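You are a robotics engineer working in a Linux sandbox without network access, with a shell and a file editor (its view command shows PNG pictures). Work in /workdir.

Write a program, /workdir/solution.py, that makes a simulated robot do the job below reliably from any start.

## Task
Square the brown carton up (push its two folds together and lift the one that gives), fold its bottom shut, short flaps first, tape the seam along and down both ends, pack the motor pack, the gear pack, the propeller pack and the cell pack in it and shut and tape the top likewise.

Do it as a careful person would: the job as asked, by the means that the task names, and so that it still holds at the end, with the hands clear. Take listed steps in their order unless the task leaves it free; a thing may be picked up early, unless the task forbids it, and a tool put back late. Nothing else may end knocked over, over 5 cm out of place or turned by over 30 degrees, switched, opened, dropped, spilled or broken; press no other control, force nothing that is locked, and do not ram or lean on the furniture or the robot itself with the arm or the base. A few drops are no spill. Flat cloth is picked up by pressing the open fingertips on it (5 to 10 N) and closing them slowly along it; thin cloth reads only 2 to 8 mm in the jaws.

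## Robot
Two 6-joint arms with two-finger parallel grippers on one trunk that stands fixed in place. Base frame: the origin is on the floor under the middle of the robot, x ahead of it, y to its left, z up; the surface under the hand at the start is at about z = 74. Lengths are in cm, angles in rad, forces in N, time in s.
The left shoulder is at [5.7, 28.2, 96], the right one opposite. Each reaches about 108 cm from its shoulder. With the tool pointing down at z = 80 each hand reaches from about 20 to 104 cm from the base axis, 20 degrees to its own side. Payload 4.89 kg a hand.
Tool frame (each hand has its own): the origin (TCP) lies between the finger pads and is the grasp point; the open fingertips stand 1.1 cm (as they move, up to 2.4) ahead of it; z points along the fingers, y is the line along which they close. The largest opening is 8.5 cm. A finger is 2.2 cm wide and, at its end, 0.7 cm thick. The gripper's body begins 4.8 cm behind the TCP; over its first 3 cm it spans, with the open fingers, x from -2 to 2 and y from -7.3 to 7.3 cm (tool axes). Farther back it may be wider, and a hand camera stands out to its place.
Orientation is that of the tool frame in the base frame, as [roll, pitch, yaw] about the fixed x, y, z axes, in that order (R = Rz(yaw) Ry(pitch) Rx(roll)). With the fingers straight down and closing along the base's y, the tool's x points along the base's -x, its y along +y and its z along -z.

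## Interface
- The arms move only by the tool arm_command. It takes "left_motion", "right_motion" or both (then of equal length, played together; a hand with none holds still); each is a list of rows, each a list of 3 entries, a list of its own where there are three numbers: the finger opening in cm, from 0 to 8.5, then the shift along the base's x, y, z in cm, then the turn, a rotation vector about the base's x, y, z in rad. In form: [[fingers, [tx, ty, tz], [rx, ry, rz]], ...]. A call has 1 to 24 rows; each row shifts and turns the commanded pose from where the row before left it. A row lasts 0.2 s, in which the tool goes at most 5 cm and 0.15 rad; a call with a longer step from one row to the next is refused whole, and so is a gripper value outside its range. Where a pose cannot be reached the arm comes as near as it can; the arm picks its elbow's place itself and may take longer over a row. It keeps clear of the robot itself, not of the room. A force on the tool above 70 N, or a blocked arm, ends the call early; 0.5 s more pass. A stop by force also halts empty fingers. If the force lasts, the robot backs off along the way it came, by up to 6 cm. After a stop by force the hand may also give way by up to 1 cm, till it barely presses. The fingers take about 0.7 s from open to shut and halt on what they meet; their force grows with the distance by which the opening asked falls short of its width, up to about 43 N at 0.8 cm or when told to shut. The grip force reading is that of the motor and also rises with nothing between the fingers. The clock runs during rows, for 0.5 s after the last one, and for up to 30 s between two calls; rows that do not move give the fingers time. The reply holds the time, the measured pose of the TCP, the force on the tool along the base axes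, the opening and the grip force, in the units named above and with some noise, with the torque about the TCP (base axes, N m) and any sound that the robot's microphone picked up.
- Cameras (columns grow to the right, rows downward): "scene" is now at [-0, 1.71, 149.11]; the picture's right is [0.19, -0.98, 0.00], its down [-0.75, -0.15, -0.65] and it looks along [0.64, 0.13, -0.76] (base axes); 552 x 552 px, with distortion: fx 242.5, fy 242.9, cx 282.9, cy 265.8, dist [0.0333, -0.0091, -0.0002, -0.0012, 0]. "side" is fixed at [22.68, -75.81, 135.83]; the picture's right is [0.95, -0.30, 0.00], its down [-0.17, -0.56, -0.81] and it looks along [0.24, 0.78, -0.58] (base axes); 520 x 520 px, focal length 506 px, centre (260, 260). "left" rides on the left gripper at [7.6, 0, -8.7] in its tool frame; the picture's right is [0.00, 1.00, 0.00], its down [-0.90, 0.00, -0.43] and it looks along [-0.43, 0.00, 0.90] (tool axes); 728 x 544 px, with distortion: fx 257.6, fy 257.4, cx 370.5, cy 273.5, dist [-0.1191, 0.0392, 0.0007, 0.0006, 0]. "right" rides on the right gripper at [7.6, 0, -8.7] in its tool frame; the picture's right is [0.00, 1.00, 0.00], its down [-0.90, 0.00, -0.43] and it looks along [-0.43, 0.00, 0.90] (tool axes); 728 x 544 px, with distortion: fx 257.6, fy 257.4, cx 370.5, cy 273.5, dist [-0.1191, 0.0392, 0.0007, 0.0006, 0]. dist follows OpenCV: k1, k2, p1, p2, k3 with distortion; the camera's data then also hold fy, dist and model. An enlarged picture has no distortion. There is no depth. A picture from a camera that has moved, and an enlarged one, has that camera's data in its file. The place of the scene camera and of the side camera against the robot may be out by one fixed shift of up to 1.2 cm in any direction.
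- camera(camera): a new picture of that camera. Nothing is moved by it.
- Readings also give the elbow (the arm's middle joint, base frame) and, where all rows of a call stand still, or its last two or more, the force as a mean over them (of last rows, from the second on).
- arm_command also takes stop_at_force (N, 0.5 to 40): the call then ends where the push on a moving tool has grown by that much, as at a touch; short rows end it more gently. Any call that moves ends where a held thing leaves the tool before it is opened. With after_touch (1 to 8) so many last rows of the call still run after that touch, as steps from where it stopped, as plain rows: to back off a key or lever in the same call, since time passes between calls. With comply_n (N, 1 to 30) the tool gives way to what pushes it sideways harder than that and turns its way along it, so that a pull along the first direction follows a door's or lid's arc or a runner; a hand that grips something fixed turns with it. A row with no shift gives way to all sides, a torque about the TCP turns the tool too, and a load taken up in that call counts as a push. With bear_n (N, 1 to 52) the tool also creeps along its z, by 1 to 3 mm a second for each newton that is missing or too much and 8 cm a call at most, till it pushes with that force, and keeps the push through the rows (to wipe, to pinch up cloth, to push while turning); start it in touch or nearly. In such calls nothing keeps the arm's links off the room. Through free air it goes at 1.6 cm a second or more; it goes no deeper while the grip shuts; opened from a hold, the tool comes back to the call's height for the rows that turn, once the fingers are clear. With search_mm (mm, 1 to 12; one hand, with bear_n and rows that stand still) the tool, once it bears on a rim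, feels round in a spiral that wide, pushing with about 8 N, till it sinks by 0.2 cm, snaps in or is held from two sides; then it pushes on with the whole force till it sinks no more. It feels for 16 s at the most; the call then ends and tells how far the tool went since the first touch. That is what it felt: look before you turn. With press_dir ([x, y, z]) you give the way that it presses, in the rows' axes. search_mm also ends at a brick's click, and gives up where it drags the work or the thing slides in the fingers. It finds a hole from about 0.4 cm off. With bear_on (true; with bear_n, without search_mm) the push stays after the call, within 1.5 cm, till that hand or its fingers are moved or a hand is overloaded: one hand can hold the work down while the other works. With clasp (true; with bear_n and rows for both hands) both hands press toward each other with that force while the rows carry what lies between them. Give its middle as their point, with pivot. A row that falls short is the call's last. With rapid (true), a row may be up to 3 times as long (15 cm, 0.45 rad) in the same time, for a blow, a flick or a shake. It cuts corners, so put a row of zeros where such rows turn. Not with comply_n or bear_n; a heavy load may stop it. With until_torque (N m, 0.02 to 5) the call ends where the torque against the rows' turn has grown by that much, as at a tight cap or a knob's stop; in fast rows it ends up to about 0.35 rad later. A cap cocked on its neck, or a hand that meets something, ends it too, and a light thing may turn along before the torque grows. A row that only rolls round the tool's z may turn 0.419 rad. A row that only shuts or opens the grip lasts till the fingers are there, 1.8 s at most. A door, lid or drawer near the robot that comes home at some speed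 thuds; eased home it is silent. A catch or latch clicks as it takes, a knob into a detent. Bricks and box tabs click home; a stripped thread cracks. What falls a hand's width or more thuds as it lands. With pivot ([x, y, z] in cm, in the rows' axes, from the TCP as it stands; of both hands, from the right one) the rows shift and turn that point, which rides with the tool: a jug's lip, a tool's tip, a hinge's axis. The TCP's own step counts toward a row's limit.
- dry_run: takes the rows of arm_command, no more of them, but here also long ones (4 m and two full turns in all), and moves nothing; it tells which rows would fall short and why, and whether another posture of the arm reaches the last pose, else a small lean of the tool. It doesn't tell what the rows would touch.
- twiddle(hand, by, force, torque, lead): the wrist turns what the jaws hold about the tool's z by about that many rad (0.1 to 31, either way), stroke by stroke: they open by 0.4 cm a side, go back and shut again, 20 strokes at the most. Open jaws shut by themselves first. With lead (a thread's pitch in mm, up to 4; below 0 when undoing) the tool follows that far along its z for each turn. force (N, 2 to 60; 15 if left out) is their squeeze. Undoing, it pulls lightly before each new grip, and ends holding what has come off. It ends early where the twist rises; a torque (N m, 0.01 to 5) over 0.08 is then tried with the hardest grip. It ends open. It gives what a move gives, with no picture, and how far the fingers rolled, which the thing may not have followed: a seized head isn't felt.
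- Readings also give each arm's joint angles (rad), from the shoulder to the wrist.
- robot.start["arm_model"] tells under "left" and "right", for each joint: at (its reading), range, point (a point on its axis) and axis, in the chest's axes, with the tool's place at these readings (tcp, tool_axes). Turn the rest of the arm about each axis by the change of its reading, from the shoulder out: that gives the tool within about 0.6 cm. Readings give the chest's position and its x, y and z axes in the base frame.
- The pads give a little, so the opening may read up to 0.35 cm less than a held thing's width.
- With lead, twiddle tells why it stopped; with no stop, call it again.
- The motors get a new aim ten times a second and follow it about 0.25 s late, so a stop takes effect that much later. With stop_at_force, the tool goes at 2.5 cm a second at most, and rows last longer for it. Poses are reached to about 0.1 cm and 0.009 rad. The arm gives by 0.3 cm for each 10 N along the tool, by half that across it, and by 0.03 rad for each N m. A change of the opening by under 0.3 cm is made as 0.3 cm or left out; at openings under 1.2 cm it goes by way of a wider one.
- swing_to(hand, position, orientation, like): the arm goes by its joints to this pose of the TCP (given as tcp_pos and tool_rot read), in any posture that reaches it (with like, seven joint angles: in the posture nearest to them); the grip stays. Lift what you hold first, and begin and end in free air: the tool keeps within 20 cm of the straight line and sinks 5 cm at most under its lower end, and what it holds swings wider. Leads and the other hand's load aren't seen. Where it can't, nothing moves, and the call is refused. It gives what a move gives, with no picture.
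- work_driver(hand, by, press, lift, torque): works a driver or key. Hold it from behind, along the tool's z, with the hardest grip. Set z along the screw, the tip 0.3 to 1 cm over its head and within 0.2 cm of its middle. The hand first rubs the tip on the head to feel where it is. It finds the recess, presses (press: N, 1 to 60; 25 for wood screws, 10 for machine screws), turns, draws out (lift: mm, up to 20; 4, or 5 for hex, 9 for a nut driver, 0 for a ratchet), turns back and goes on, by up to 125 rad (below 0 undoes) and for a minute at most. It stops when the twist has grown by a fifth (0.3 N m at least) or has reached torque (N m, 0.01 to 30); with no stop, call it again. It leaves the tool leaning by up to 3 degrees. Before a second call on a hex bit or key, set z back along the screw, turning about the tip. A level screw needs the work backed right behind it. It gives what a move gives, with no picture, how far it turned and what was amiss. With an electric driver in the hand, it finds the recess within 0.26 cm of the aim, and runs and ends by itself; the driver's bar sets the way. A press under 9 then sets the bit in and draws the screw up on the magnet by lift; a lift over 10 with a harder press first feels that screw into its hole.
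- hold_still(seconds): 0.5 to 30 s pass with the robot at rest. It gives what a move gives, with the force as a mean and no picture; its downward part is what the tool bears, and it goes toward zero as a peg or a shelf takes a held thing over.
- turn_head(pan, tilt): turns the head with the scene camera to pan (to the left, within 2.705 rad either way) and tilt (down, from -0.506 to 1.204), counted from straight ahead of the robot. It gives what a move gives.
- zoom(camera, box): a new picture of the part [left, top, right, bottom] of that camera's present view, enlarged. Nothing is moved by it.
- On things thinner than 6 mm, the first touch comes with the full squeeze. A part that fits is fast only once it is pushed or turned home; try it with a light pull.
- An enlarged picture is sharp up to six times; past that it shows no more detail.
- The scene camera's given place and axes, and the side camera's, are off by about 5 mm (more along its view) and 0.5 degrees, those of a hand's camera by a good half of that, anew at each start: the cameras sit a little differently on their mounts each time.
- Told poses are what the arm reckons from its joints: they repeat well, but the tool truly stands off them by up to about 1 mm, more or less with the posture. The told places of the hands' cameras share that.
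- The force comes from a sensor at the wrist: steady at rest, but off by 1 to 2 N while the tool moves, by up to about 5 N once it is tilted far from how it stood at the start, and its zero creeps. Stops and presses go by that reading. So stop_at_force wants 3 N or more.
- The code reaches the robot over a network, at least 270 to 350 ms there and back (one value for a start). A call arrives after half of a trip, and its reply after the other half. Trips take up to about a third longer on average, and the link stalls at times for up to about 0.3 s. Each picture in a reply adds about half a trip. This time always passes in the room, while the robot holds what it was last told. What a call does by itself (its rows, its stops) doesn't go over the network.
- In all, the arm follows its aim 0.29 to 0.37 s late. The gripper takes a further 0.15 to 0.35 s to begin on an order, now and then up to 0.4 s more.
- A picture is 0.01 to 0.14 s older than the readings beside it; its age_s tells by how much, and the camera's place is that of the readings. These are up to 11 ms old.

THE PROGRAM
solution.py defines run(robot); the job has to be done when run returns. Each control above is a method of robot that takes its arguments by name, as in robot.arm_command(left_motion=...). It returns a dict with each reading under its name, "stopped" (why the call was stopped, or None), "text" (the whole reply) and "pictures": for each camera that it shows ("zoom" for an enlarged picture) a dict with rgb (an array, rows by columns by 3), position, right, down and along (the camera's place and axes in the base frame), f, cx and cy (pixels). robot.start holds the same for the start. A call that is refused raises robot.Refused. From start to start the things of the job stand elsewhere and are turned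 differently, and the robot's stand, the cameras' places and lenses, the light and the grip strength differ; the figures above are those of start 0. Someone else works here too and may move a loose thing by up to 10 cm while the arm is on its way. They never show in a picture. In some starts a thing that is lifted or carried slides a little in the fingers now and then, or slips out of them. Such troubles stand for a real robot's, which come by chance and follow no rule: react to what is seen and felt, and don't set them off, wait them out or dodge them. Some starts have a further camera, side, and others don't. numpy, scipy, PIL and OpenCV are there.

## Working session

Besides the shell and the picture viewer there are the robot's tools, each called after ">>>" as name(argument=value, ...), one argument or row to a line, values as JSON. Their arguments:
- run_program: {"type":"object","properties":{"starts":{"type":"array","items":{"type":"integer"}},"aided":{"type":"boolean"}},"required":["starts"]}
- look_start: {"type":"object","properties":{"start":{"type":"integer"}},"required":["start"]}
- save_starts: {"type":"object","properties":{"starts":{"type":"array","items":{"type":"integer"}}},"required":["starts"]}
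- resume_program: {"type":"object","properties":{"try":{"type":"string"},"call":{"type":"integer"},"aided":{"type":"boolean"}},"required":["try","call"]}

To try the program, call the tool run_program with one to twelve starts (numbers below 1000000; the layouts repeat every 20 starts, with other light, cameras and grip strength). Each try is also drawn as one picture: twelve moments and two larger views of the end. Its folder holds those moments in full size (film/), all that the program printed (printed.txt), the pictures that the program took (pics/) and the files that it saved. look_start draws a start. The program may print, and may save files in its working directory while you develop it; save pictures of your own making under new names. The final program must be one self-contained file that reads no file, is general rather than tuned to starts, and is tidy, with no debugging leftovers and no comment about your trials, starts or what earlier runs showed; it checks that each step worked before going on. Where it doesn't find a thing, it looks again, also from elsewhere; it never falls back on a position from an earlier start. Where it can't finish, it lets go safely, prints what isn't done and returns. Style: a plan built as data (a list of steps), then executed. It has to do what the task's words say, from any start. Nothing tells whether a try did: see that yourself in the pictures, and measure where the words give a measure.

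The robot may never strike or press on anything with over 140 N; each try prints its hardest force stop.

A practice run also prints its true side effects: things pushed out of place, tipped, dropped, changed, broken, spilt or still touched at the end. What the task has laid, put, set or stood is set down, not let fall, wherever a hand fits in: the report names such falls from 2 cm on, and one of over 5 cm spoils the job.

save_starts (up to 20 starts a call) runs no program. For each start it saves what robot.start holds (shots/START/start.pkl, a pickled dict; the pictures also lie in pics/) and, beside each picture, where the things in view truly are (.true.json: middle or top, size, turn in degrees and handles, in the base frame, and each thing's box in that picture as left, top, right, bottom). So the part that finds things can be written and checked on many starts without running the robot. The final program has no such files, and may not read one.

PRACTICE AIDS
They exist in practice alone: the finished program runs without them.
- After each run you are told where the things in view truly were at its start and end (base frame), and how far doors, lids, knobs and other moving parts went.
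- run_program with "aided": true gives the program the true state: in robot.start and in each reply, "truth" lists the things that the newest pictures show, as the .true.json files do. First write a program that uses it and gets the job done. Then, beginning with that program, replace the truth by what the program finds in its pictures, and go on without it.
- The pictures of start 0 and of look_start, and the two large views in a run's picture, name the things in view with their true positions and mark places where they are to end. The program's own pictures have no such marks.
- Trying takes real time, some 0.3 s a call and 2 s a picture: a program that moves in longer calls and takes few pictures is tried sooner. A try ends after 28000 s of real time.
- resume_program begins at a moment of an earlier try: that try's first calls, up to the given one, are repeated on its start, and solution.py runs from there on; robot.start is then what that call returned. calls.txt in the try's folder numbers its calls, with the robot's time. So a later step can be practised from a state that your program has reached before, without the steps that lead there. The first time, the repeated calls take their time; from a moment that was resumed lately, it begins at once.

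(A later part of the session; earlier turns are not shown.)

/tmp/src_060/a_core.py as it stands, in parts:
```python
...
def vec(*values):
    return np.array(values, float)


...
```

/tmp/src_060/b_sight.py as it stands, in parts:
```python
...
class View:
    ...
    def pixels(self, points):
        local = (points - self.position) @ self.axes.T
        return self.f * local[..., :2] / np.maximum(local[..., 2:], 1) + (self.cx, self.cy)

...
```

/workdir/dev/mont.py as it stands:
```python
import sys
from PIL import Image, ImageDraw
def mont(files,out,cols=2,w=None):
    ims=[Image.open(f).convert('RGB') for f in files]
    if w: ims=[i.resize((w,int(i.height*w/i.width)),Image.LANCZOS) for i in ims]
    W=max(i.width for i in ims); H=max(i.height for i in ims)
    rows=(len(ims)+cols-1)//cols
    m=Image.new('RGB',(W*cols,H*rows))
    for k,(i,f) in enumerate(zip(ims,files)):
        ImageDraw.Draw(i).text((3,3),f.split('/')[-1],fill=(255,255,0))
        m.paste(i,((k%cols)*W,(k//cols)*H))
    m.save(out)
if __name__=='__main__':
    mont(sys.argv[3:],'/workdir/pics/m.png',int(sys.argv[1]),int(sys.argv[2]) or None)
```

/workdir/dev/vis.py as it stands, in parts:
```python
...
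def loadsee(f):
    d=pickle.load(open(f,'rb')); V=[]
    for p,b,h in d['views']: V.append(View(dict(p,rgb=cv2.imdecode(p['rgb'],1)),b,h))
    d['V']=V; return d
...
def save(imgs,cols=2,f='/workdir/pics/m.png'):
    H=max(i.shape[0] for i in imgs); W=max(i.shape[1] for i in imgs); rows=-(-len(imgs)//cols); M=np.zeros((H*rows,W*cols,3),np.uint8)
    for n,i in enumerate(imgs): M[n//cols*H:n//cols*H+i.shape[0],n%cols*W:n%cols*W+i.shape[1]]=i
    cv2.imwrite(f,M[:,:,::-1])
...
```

View /workdir/pics/m.png

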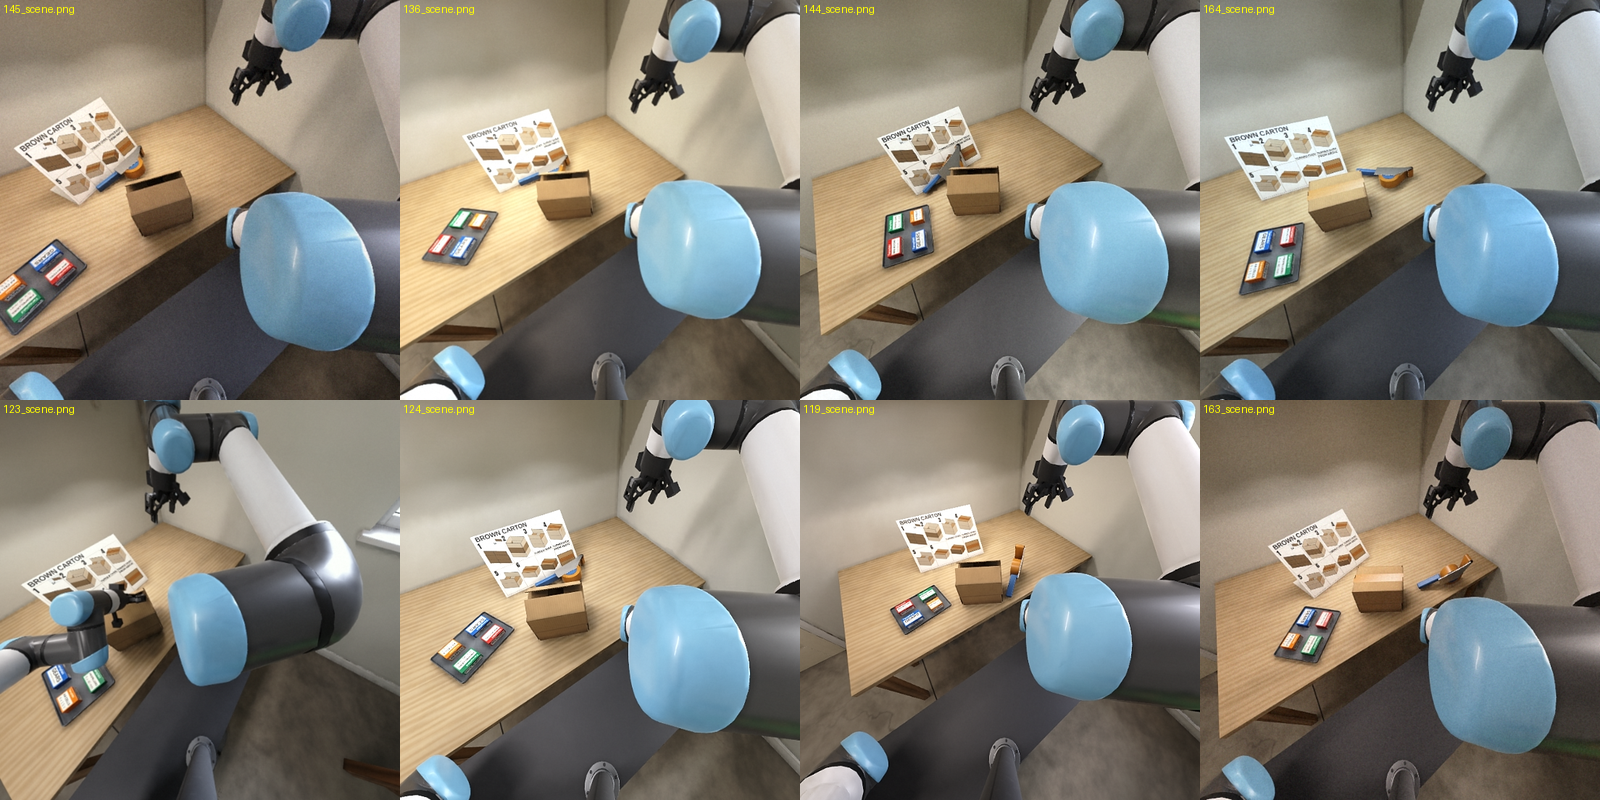

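```bash
cd /workdir; cat > dev/j1.py <<'E'
exec(open('/workdir/dev/vis.py').read())
ims=[]
for s in (60,66,74):
    f=sorted(glob.glob(f'/workdir/runs/063_start{s}/see*.pkl'))[-1]; d=loadsee(f); t=d['kw']['gun']
    for v in d['V'][-2:]:
        u,w=v.pixels(vec(*t['centre'])).astype(int); u=np.clip(u,130,598); w=np.clip(w,130,414)
        ims.append(cv2.resize((v.rgb[w-130:w+130,u-130:u+130]*255).astype(np.uint8),None,fx=1.8,fy=1.8,interpolation=cv2.INTER_CUBIC))
save(ims,3)
E
python3 dev/j1.py
```

```text
(no output)
```

View /workdir/pics/m.png

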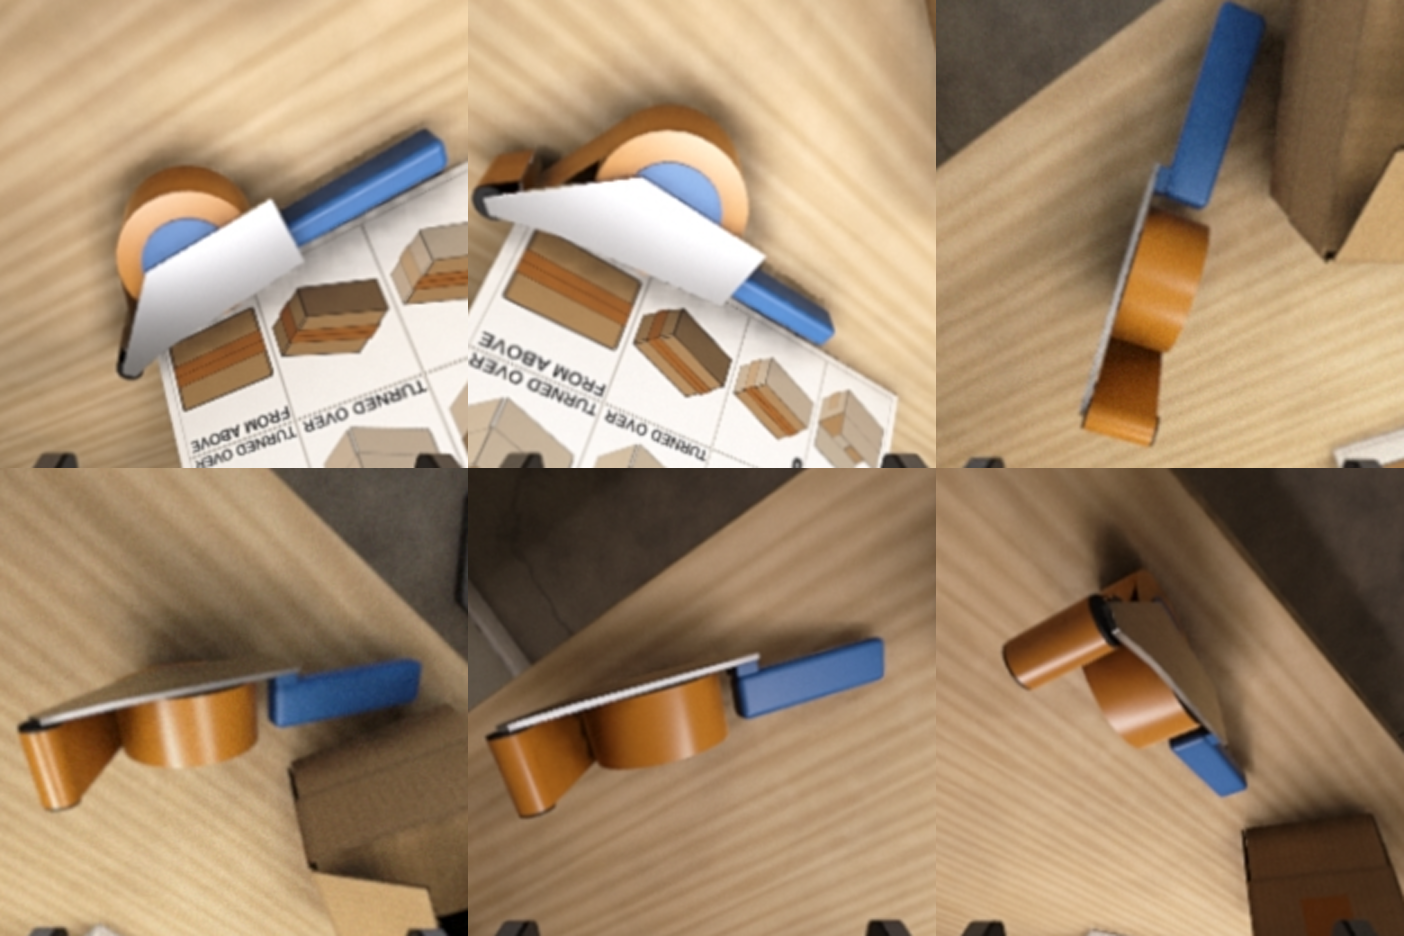

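```bash
cd /workdir; for s in 66 72; do sed -n '/^#2/,/Could not/p' runs/063_start$s/printed.txt | cut -c1-220; sed -n 7,18p runs/063_start$s/calls.txt | tr '\n' ';'; ls runs/063_start$s/pics | grep png | head -14 | tr '\n' ' '; done; python3 dev/mont.py 3 520 runs/063_start72/pics/01*.png
```

```text
#2 make room round the flat carton @6 7s
#3 square the carton up @6 7s
  10 carton None,0 moved [0.4 0.0 -1.5] fit 0.33 err [-0.0 -0.1 -1.7] bw=178
Could not square the carton up: a move was stopped in row 12 (right hand): the force on the tool passed its limit at 85 N (the readings are from after the stop); the commanded pose is now the measured one.
#2 make room round the flat carton @18 60s
#3 square the carton up @18 60s
  21 carton None,0 moved [-1.0 0.1 -1.9] fit 0.33 err [0.2 -0.9 0.4] bw=178
#4 turn it bottom up @31 98s
  35 carton 0,0 moved [-0.2 0.7 1.2] fit 0.31 err [0.6 -0.3 1.6] bw=100 lw=80 rw=80
#5 set it down to work on @41 127s
  44 carton 1,0 moved [0.1 -0.0 -0.3] fit 0.51 err [0.1 -0.2 -0.7] bw=91 lw=89 rw=89
#6 fold the bottom's short flaps @50 148s
  54 carton 1,0 moved [0.0 0.2 0.9] fit 0.39 err [0.1 0.0 -0.2] bw=91 lw=89 rw=89
#7 fold the bottom's long flaps @59 170s
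  62 carton 1,1 moved [0.2 -0.2 0.0] fit 0.35 err [0.1 -0.1 -0.2] bw=93 lbf=88 lw=87 rbf=91 rw=87
#8 see where the bottom's seam lies @72 202s
  74 carton 1,2 moved [-0.1 -1.0 0.5] fit 0.33 err [0.1 -0.2 -0.7] bbf=90 btf=7 bw=93 fbf=89 lbf=90 lw=87 rbf=90 rw=87
#9 take the tape gun for the bottom @74 202s
  77 see_thing tape gun [53.9 -67.8 -16.0] fit 0.52 err [0.7 0.1 0.0]
  81 grasp slide 0.8 turn -0.3 fit 0.59 err [-0.1 0.0 -0.1]
#10 tape the bottom @83 230s
  86 SLIP in travel hand at [ 63.43 -60.06 104.09]
Could not tape the bottom: what the right hand held has slipped out.
7 37.6 s arm_command;8 38.8 s arm_command;9 39.1 s camera;10 39.7 s camera;11 43.4 s arm_command;12 45.2 s arm_command;13 47.2 s arm_command;14 50.9 s arm_command;15 54.2 s arm_command;16 55.7 s arm_command;17 57.3 s arm_command;18 59.7 s arm_command;000_left.png 000_right.png 000_scene.png 000_side.png 005_scene.png 006_left.png 007_right.png 011_left.png 012_right.png 026_left.png 027_right.png 046_left.png 047_right.png 058_left.png #2 make room round the flat carton @6 7s
#3 square the carton up @6 7s
  9 carton None,0 moved [0.6 -0.1 -0.1] fit 0.32 err [-0.2 0.6 -0.0] bw=178
Could not square the carton up: a move was stopped in row 24 (left hand): the force on the tool passed its limit at 81 N (the readings are from after the stop); the commanded pose is now the measured one.
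#2 make room round the flat carton @17 62s
#3 square the carton up @17 62s
  21 carton None,0 moved [4.7 -7.9 7.5] fit 0.21 err [10.7 -7.9 8.5] bw=178
  24 carton None,0 moved [-4.9 -0.4 4.1] fit 0.12 err [1.0 -0.7 5.1] bw=178
  24 carton None,0 moved [10.7 -7.2 9.5] fit 0.15 err [16.7 -7.2 10.4] bw=178
Could not square the carton up: the carton is not to be seen as it should be.
#2 make room round the flat carton @27 87s
#3 square the carton up @27 87s
  30 carton None,0 moved [5.1 -7.5 6.3] fit 0.19 err [11.1 -7.5 7.2] bw=178
  33 carton None,0 moved [-4.8 -1.1 3.0] fit 0.12 err [1.1 -1.3 4.0] bw=178
  33 carton None,0 moved [10.8 -7.2 9.6] fit 0.15 err [16.8 -7.2 10.6] bw=178
Could not square the carton up: the carton is not to be seen as it should be.
#2 make room round the flat carton @36 108s
#3 square the carton up @36 108s
  39 carton None,0 moved [5.0 -7.4 7.5] fit 0.20 err [11.0 -7.5 8.5] bw=178
  42 carton None,0 moved [-4.7 -0.3 4.9] fit 0.13 err [1.2 -0.6 5.9] bw=178
  42 carton None,0 moved [10.9 -7.3 10.2] fit 0.15 err [16.9 -7.3 11.2] bw=178
Could not square the carton up: the carton is not to be seen as it should be.
7 37.9 s arm_command;8 38.3 s camera;9 39.1 s camera;10 43.1 s arm_command;11 44.9 s arm_command;12 46.9 s arm_command;13 50.6 s arm_command;14 56.2 s arm_command;15 58.4 s arm_command;16 60.0 s arm_command;17 62.3 s arm_command;18 71.2 s arm_command;000_left.png 000_right.png 000_scene.png 000_side.png 005_scene.png 006_left.png 007_right.png 010_left.png 011_right.png 027_left.png 028_right.png 031_left.png 032_right.png 039_left.png 
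```

```bash
cd /workdir; ls; wc -l src/*; cat src/a_core.py
```

```text
backup
dev
pics
runs
shots
solution.py
src
start0
  416 src/a_core.py
  346 src/b_sight.py
  232 src/c_ways.py
  610 src/d_job.py
   63 src/e_plan.py
 1667 total
"""Square up a flat carton, tape its bottom shut, pack it, and tape its top shut.

Lengths are in cm and forces in N, in the robot's base frame. Angles are in degrees, those
of the joints in rad. A pose is a 4 x 4 matrix. A key is a hand's pose with its finger
opening. A leg gives keys to one hand or to both, which then pass them together.
"""
import math
from contextlib import suppress

import cv2
import numpy as np
from scipy.spatial.transform import Rotation

HANDS = ("left", "right")
X, Y, Z = np.eye(3)
TABLE = 74.0


class Failure(Exception):
    """A step did not work."""


# ------------------------------------------------------------------ geometry

def sin(degrees):
    return math.sin(math.radians(degrees))


def cos(degrees):
    return math.cos(math.radians(degrees))


def vec(*values):
    return np.array(values, float)


def unit(v):
    return v / np.linalg.norm(v, axis=-1, keepdims=True)


def dot(a, b):
    return (a * b).sum(-1)


def cross(a, b):
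    return a[..., [1, 2, 0]] * b[..., [2, 0, 1]] - a[..., [2, 0, 1]] * b[..., [1, 2, 0]]


def shift(x=0.0, y=0.0, z=0.0):
    pose = np.eye(4)
    pose[:3, 3] = x, y, z
    return pose


def spin(axis, degrees):
    """The pose that is turned about "x", "y" or "z"."""
    i, j = {"x": (1, 2), "y": (2, 0), "z": (0, 1)}[axis]
    pose = np.eye(4)
    pose[i, i] = pose[j, j] = cos(degrees)
    pose[j, i], pose[i, j] = sin(degrees), -sin(degrees)
    return pose


def place(x, y, yaw):
    """A level pose on the table."""
    return shift(x, y, TABLE) @ spin("z", yaw)


def yaw_of(pose):
    return math.degrees(math.atan2(pose[1, 0], pose[0, 0]))


def spot_of(pose):
    return vec(pose[0, 3], pose[1, 3], yaw_of(pose))


def carried(pose, points):
    return points @ pose[:3, :3].T + pose[:3, 3]


def difference(start, end):
    """The shift and the rotation vector that lead from one pose to another."""
    return end[:3, 3] - start[:3, 3], Rotation.from_matrix(end[:3, :3] @ start[:3, :3].T).as_rotvec()


def moved(pose, by, turn):
    result = shift(*(pose[:3, 3] + by))
    result[:3, :3] = Rotation.from_rotvec(turn).as_matrix() @ pose[:3, :3]
    return result


def raised(key, height):
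    return shift(z=height) @ key[0], key[1]


def backed(key, distance):
    return key[0] @ shift(z=-distance), key[1]


def finger_reach(opening):
    """How far the fingertips stand ahead of the TCP."""
    return math.sqrt(5.7 ** 2 - (opening / 2 - 0.5) ** 2) - 3.28


def leaning(bearing, lean):
    """Fingers down, with the camera toward the bearing and the hand leaning that way."""
    return spin("z", bearing) @ spin("y", lean) @ spin("x", 180)


def touching(frame, point, attitude, opening, x=0.0, y=0.0):
    """The key that puts the spot (x, y) of the fingertips on a point given in the frame."""
    return frame @ shift(*point) @ attitude @ shift(-x, -y, -finger_reach(opening)), opening


# ------------------------------------------------------------------ the arms' model

SIDE = {"left": -1, "right": 1}
UPPER_ARM, FOREARM, OFFSET, WRIST, TOOL = 42.5, 39.2, 13.4, 10.0, 24.2
JOINT_LOW = vec(-2.9, -0.7, 0.25, -1.05, 0.3, -2.95)
JOINT_HIGH = vec(2.9, 1.9, 2.75, 4.6, 2.84, 2.95)


def shoulder(hand):
    return vec(6, -42 * SIDE[hand], 96)


def arm_plane(hand, pan):
    """The level direction in which the arm points, and the one to which its links stand off."""
    ahead = np.stack([np.cos(pan), np.sin(pan), 0 * pan], -1)
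    return ahead, SIDE[hand] * cross(Z, ahead)


def joints_for(hand, poses):
    """Joint angles for tool poses; the elbow's angle goes below zero out of reach."""
    side, x, z = SIDE[hand], poses[:, :3, 0], poses[:, :3, 2]
    wrist = poses[:, :3, 3] - TOOL * z - shoulder(hand)
    pan = np.arctan2(wrist[:, 1], wrist[:, 0])
    pan -= side * np.arcsin(np.minimum(1, OFFSET / np.hypot(wrist[:, 0], wrist[:, 1])))
    ahead, aside = arm_plane(hand, pan)
    link = unit(side * cross(z, aside))
    out, up = dot(wrist - WRIST * link, ahead), (wrist - WRIST * link)[:, 2]
    stretch = (out ** 2 + up ** 2 - UPPER_ARM ** 2 - FOREARM ** 2) / (2 * UPPER_ARM * FOREARM)
    elbow = np.arccos(np.clip(stretch, -1, 1)) - np.maximum(0, stretch - 1)
    lift = np.arctan2(out, up) - np.arctan2(FOREARM * np.sin(elbow), UPPER_ARM + FOREARM * np.cos(elbow))
    pitch = (lift + elbow + np.arctan2(link[:, 2], dot(link, ahead)) + 1.34) % (2 * np.pi) - 1.34
    roll = side * np.arctan2(dot(cross(-link, x), z), dot(-link, x))
    return np.stack([side * pan, lift, elbow, pitch, np.arccos(np.clip(dot(z, aside), -1, 1)), roll], -1)


def skeleton(hand, joints):
    """The tool poses at these joint angles, and the arm's links as (from, to, radius, balls)."""
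    side = SIDE[hand]
    pan, lift, elbow, pitch, bend, roll = joints.T[:, :, None]
    ahead, aside = arm_plane(hand, side * pan[:, 0])
    base = shoulder(hand) + 0 * ahead
    middle = base + UPPER_ARM * (ahead * np.sin(lift) + Z * np.cos(lift))
    end = middle + FOREARM * (ahead * np.sin(lift + elbow) + Z * np.cos(lift + elbow))
    link = ahead * np.cos(pitch - lift - elbow) + Z * np.sin(pitch - lift - elbow)
    wrist = end + OFFSET * aside + WRIST * link
    z = aside * np.cos(bend) + side * cross(aside, link) * np.sin(bend)
    x = -link * np.cos(roll) - side * cross(z, link) * np.sin(roll)
    poses = np.tile(np.eye(4), (len(joints), 1, 1))
    poses[:, :3] = np.stack([x, cross(z, x), z, wrist + TOOL * z], -1)
    links = [(base - 12 * Z, base + 2 * Z, 8.0, 3),
             (base + 14 * aside, middle + 14 * aside, 6.0, 8),
             (middle + 2 * aside, end + aside, 4.5, 8),
             (end - aside, end + OFFSET * aside, 4.5, 3),
             (wrist - 5 * link, wrist, 4.5, 2),
             (wrist + 4 * z, wrist + 15.5 * z, 4.2, 4)]
    return poses, links


UPPER_BALLS = 11
WRIST_BALLS = 19
SHYNESS = np.repeat([3.6, 1.2, 1.6, 1.0], [11, 8, 3, 2])    # how far the robot keeps its other parts off these balls
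HAND_BALLS = np.array([[8.3, 0, -9.8, 2.3], [-3.4, 0, -10, 2.3], [0, 5.2, -8.5, 1.8], [0, -5.2, -8.5, 1.8],
                       [0, 1.3, -4, 1.5], [0, -1.3, -4, 1.5], [0, 0.3, 0.3, 1.1], [0, -0.3, 0.3, 1.1]])
FINGER_SIGNS = vec(0, 0, 0, 0, 1, -1, 1, -1)
NO_LOAD = np.zeros((0, 4))


def balls_of(hand, joints, openings, load):
    """Centres and radii of balls that cover the arm, its hand and what the hand holds."""
    poses, links = skeleton(hand, joints)
    centres = [a[:, None] + (b - a)[:, None] * np.linspace(0, 1, n)[:, None] for a, b, _, n in links]
    radii = [np.full(n, radius) for _, _, radius, n in links]
    local = np.tile(np.vstack([HAND_BALLS, load])[:, :3], (len(joints), 1, 1))
    local[:, :len(HAND_BALLS), 1] += np.outer(openings / 2, FINGER_SIGNS)
    centres.append(local @ poses[:, :3, :3].transpose(0, 2, 1) + poses[:, None, :3, 3])
    return np.concatenate(centres, 1), np.concatenate(radii + [HAND_BALLS[:, 3], load[:, 3]])


def gaps(centres, radii, other_centres, other_radii):
    """For each moment, the least gap between two sets of balls."""
    square = (dot(centres, centres)[:, :, None] + dot(other_centres, other_centres)[:, None]
              - 2 * centres @ other_centres.transpose(0, 2, 1))
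    return (np.sqrt(np.abs(square)) - radii[:, None] - other_radii).min((1, 2))


# ------------------------------------------------------------------ room to move

def solid(frame, faces):
    """A convex body, from its faces (outward normal, a point on it) in a frame."""
    normals = unit(np.array([normal for normal, _ in faces], float)) @ frame[:3, :3].T
    return normals, dot(normals, carried(frame, np.array([point for _, point in faces], float)))


def block(frame, length, width, height):
    return solid(frame, [(s * axis, s * axis * size / 2) for s in (1, -1) for axis, size in ((X, length), (Y, width))]
                 + [(Z, Z * height)])


def distance_to(bodies, points):
    return np.min([(points @ normals.T - offsets).max(-1) for normals, offsets in bodies], 0)


ROBOT_BODY = [block(shift(0, 0, 0), 34, 130, 80), block(shift(-4, 0, 0), 20, 16, 160)]


def clearance(joints, openings, loads, bodies, hands=HANDS):
    """For each kind of limit and each moment, the arms' room; a rad of a joint counts as 20 cm."""
    room, shy = [], {}
    for hand in HANDS:
        centres, radii = balls_of(hand, joints[hand], openings[hand], loads[hand])
        shy[hand] = centres, radii + np.pad(SHYNESS, (0, len(radii) - len(SHYNESS)))
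        if hand in hands:
            lower, radii = centres[:, WRIST_BALLS:], radii[WRIST_BALLS:]
            room += [20 * np.minimum(joints[hand] - JOINT_LOW, JOINT_HIGH - joints[hand]).min(1),
                     gaps(lower, radii, centres[:, :UPPER_BALLS], shy[hand][1][:UPPER_BALLS]),
                     (distance_to(bodies + ROBOT_BODY, lower) - radii).min(1),
                     (lower[:, radii > 1.2, 2] - radii[radii > 1.2] - TABLE).min(1) + 1.5]
    room.append(gaps(*shy["left"], *shy["right"]))
    return np.array(room)


def moments(legs, keys):
    """Both hands' keys at each key of the legs; a hand without keys stays where it is."""
    keys, track = dict(keys), {hand: [] for hand in HANDS}
    for leg in legs:
        for i in range(max(map(len, leg.values()))):
            keys.update({hand: way[min(i, len(way) - 1)] for hand, way in leg.items()})
            for hand in HANDS:
                track[hand].append(keys[hand])
    return track


def room_along(legs, keys, bodies, loads=None):
    """The room along legs that begin from the keys, as one number for each kind of limit."""
    track = moments(legs, keys)
    joints = {hand: joints_for(hand, np.array([pose for pose, _ in track[hand]])) for hand in HANDS}
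    openings = {hand: np.array([opening for _, opening in track[hand]], float) for hand in HANDS}
    loads = {hand: (loads or {}).get(hand, NO_LOAD) for hand in HANDS}
    return clearance(joints, openings, loads, bodies, [hand for hand in HANDS if any(hand in leg for leg in legs)]).min(1)


def merit(room):
    """Scarce room weighs heavily, plenty of it hardly counts."""
    return -np.log(np.exp(-np.maximum(room, -50) / 1.5).sum() + 0.02) * 1.5


def search(room_of, usual, spread, rounds=8, batch=40):
    """Settings near the usual ones that leave the most room, and the least room they leave."""
    rng = np.random.default_rng(0)
    usual, spread = np.array(usual, float), np.array(spread, float)
    tried, middle, width = [], usual, spread
    for _ in range(rounds):
        for settings in [middle, *(middle + width * rng.normal(size=(batch, len(usual))))]:
            settings = np.clip(settings, usual - 2 * spread, usual + 2 * spread)
            room = room_of(*settings)
            tried.append((merit(room) - 0.1 * (((settings - usual) / spread) ** 2).sum(), room.min(), settings))
        tried.sort(key=lambda entry: -entry[0])
        best = np.array([settings for _, _, settings in tried[:8]])
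        middle, width = best.mean(0), best.std(0) * 1.2 + 0.04 * spread
    return tried[0][2], tried[0][1]


# ------------------------------------------------------------------ moving

class Arms:
    """Moves the hands through keys and keeps the newest readings."""

    def __init__(self, robot):
        self.robot, self.reading, self.sounds = robot, robot.start, []
        self.keys = {hand: (self.pose(hand), min(8.5, max(0.0, self.width(hand)))) for hand in HANDS}
        self.loads = {hand: NO_LOAD for hand in HANDS}

    def pose(self, hand):
        pose = shift(*self.reading[hand + "_tcp_pos"])
        pose[:3, :3] = Rotation.from_euler("xyz", self.reading[hand + "_tool_rot"]).as_matrix()
        return pose

    def width(self, hand):
        return self.reading[hand + "_gripper_width"]

    def force(self, hand):
        return np.array(self.reading[hand + "_wrist_force"], float)

    def holds(self, hand):
        return len(self.loads[hand]) > 0

    def take(self, reading):
        self.reading = reading
        for line in reading["text"].splitlines():
            if line.startswith("heard:"):
                self.sounds += line[6:].replace(",", " ").split()

    def resume_from_reading(self, hands):
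        for hand in hands:
            self.keys[hand] = self.pose(hand), self.keys[hand][1]

    def rows_for(self, leg, step, turn):
        """The leg cut into keys that lie at most a step and a turn apart."""
        rows, last = {hand: [] for hand in leg}, {hand: self.keys[hand] for hand in leg}
        for i in range(max(map(len, leg.values()))):
            goal = {hand: way[min(i, len(way) - 1)] for hand, way in leg.items()}
            ways = {hand: difference(last[hand][0], goal[hand][0]) for hand in leg}
            count = max(1, *(math.ceil(max(np.linalg.norm(by) / step, np.linalg.norm(about) / turn) - 1e-6)
                             for by, about in ways.values()))
            for hand, (by, about) in ways.items():
                rows[hand] += [(moved(last[hand][0], by * k / count, about * k / count), goal[hand][1])
                               for k in range(1, count + 1)]
            last = goal
        return rows

    def follow(self, leg, step=3.0, turn=0.12, **options):
        """Plays a leg in straight lines. Tells whether it was stopped by a touch that was asked for."""
        rows = self.rows_for(leg, step, turn)
        done, total, repeated = 0, len(rows[next(iter(leg))]), []
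        while done < total:
            motions = {}
            for hand in leg:
                motions[hand + "_motion"] = motion = []
                for key in rows[hand][done:done + 24]:
                    by, about = difference(self.keys[hand][0], key[0])
                    by, about = by / max(1, np.linalg.norm(by) / 4.99), about / max(1, np.linalg.norm(about) / 0.149)
                    motion.append([float(key[1]), by.tolist(), about.tolist()])
                    self.keys[hand] = moved(self.keys[hand][0], by, about), key[1]
            self.take(self.robot.arm_command(**motions, **options))
            stopped = self.reading["stopped"]
            if stopped:
                self.resume_from_reading(HANDS)
            for hand in leg:
                if self.holds(hand) and self.width(hand) < self.keys[hand][1] + 0.15:
                    self.loads[hand] = NO_LOAD
                    raise Failure(f"what the {hand} hand held has slipped out")
            if not stopped:
                done += 24
            elif "left the tool" in stopped:
                row = done + int(stopped.split()[3]) - 1
                done = row + (repeated.count(row) > 1)
                repeated.append(row)
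            elif "stop_at_force" in options:
                return True
            else:
                raise Failure("a move was " + stopped)
        for hand in leg:
            by, about = difference(self.keys[hand][0], self.pose(hand))
            if np.linalg.norm(by) > 2.0 or np.linalg.norm(about) > 0.15:
                self.resume_from_reading(leg)
                raise Failure(f"the {hand} hand fell short of its way")
        return False

    def grip(self, hand, opening):
        self.follow({hand: [(self.keys[hand][0], opening)]})

    def release(self, hand, opening):
        self.loads[hand] = NO_LOAD
        self.grip(hand, opening)

    def press(self, hand, force, unloaded):
        """Lowers or lifts a hand till it bears down with about this force."""
        for _ in range(6):
            missing = force - (self.force(hand) - unloaded)[2]
            if abs(missing) < 1.2:
                return
            self.follow({hand: [raised(self.keys[hand], -np.clip(missing / 30, -0.3, 0.3))]})
        if missing > 0.65 * force:
            raise Failure(f"the {hand} hand found nothing to press on")

    def room_on(self, stops, openings, bodies, hands):
        """The joint angles along straight ways from stop to stop, and the room at each of them."""
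        counts = [int(max(np.abs(stops[hand][i + 1] - stops[hand][i]).max() for hand in HANDS) / 0.06) + 1
                  for i in range(len(stops["left"]) - 1)]
        joints = {hand: np.vstack([np.linspace(a, b, n + 1)[1:] for a, b, n in zip(stops[hand], stops[hand][1:], counts)])
                  for hand in HANDS}
        openings = {hand: np.full(sum(counts), openings[hand]) for hand in HANDS}
        return joints, clearance(joints, openings, self.loads, bodies, hands).min(0)

    def travel(self, goals, bodies, step=4.5, turn=0.14):
        """Takes hands through free air to their goal keys, by a detour where one is needed."""
        rng = np.random.default_rng(1)
        ends = {hand: joints_for(hand, np.array([self.keys[hand][0], goals.get(hand, self.keys[hand])[0]]))
                for hand in HANDS}
        openings = {hand: goals.get(hand, self.keys[hand])[1] for hand in HANDS}
        at_ends = clearance(ends, {hand: np.full(2, openings[hand]) for hand in HANDS}, self.loads, bodies, goals).min(0)
        best = None
        for attempt in range(600):
            stops = {hand: list(ends[hand]) for hand in HANDS}
            for share in () if attempt == 0 else (0.5,) if attempt < 120 else (0.2, 0.8):
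                for hand in HANDS:
                    via = ends[hand][0] + (ends[hand][1] - ends[hand][0]) * (share + rng.uniform(-0.2, 0.2))
                    detour = rng.normal([0, -0.15, 0, 0, 0, 0], 0.2) * rng.uniform(0.2, 1 + attempt / 300)
                    stops[hand].insert(-1, via + detour * (hand in goals))
            joints, room = self.room_on(stops, openings, bodies, goals)
            gone = np.arange(len(room))
            wanted = np.minimum(3.0, np.minimum(at_ends[0] + 0.25 * gone, at_ends[1] + 0.25 * gone[::-1]) - 0.3)
            cost = len(room) + 40 * max(0, (wanted - room).max())
            if (room > np.minimum(wanted, 0.7)).all() and (best is None or cost < best[0]):
                best = cost, joints, cost == len(room)
            if best and (attempt == 0 and best[2] or attempt in (119, 299)):
                break
        if best is None:
            raise Failure("no free way for the arms")
        self.follow({hand: [(pose, openings[hand]) for pose in skeleton(hand, best[1][hand])[0]] for hand in goals},
                    step, turn)
        self.resume_from_reading(goals)
```

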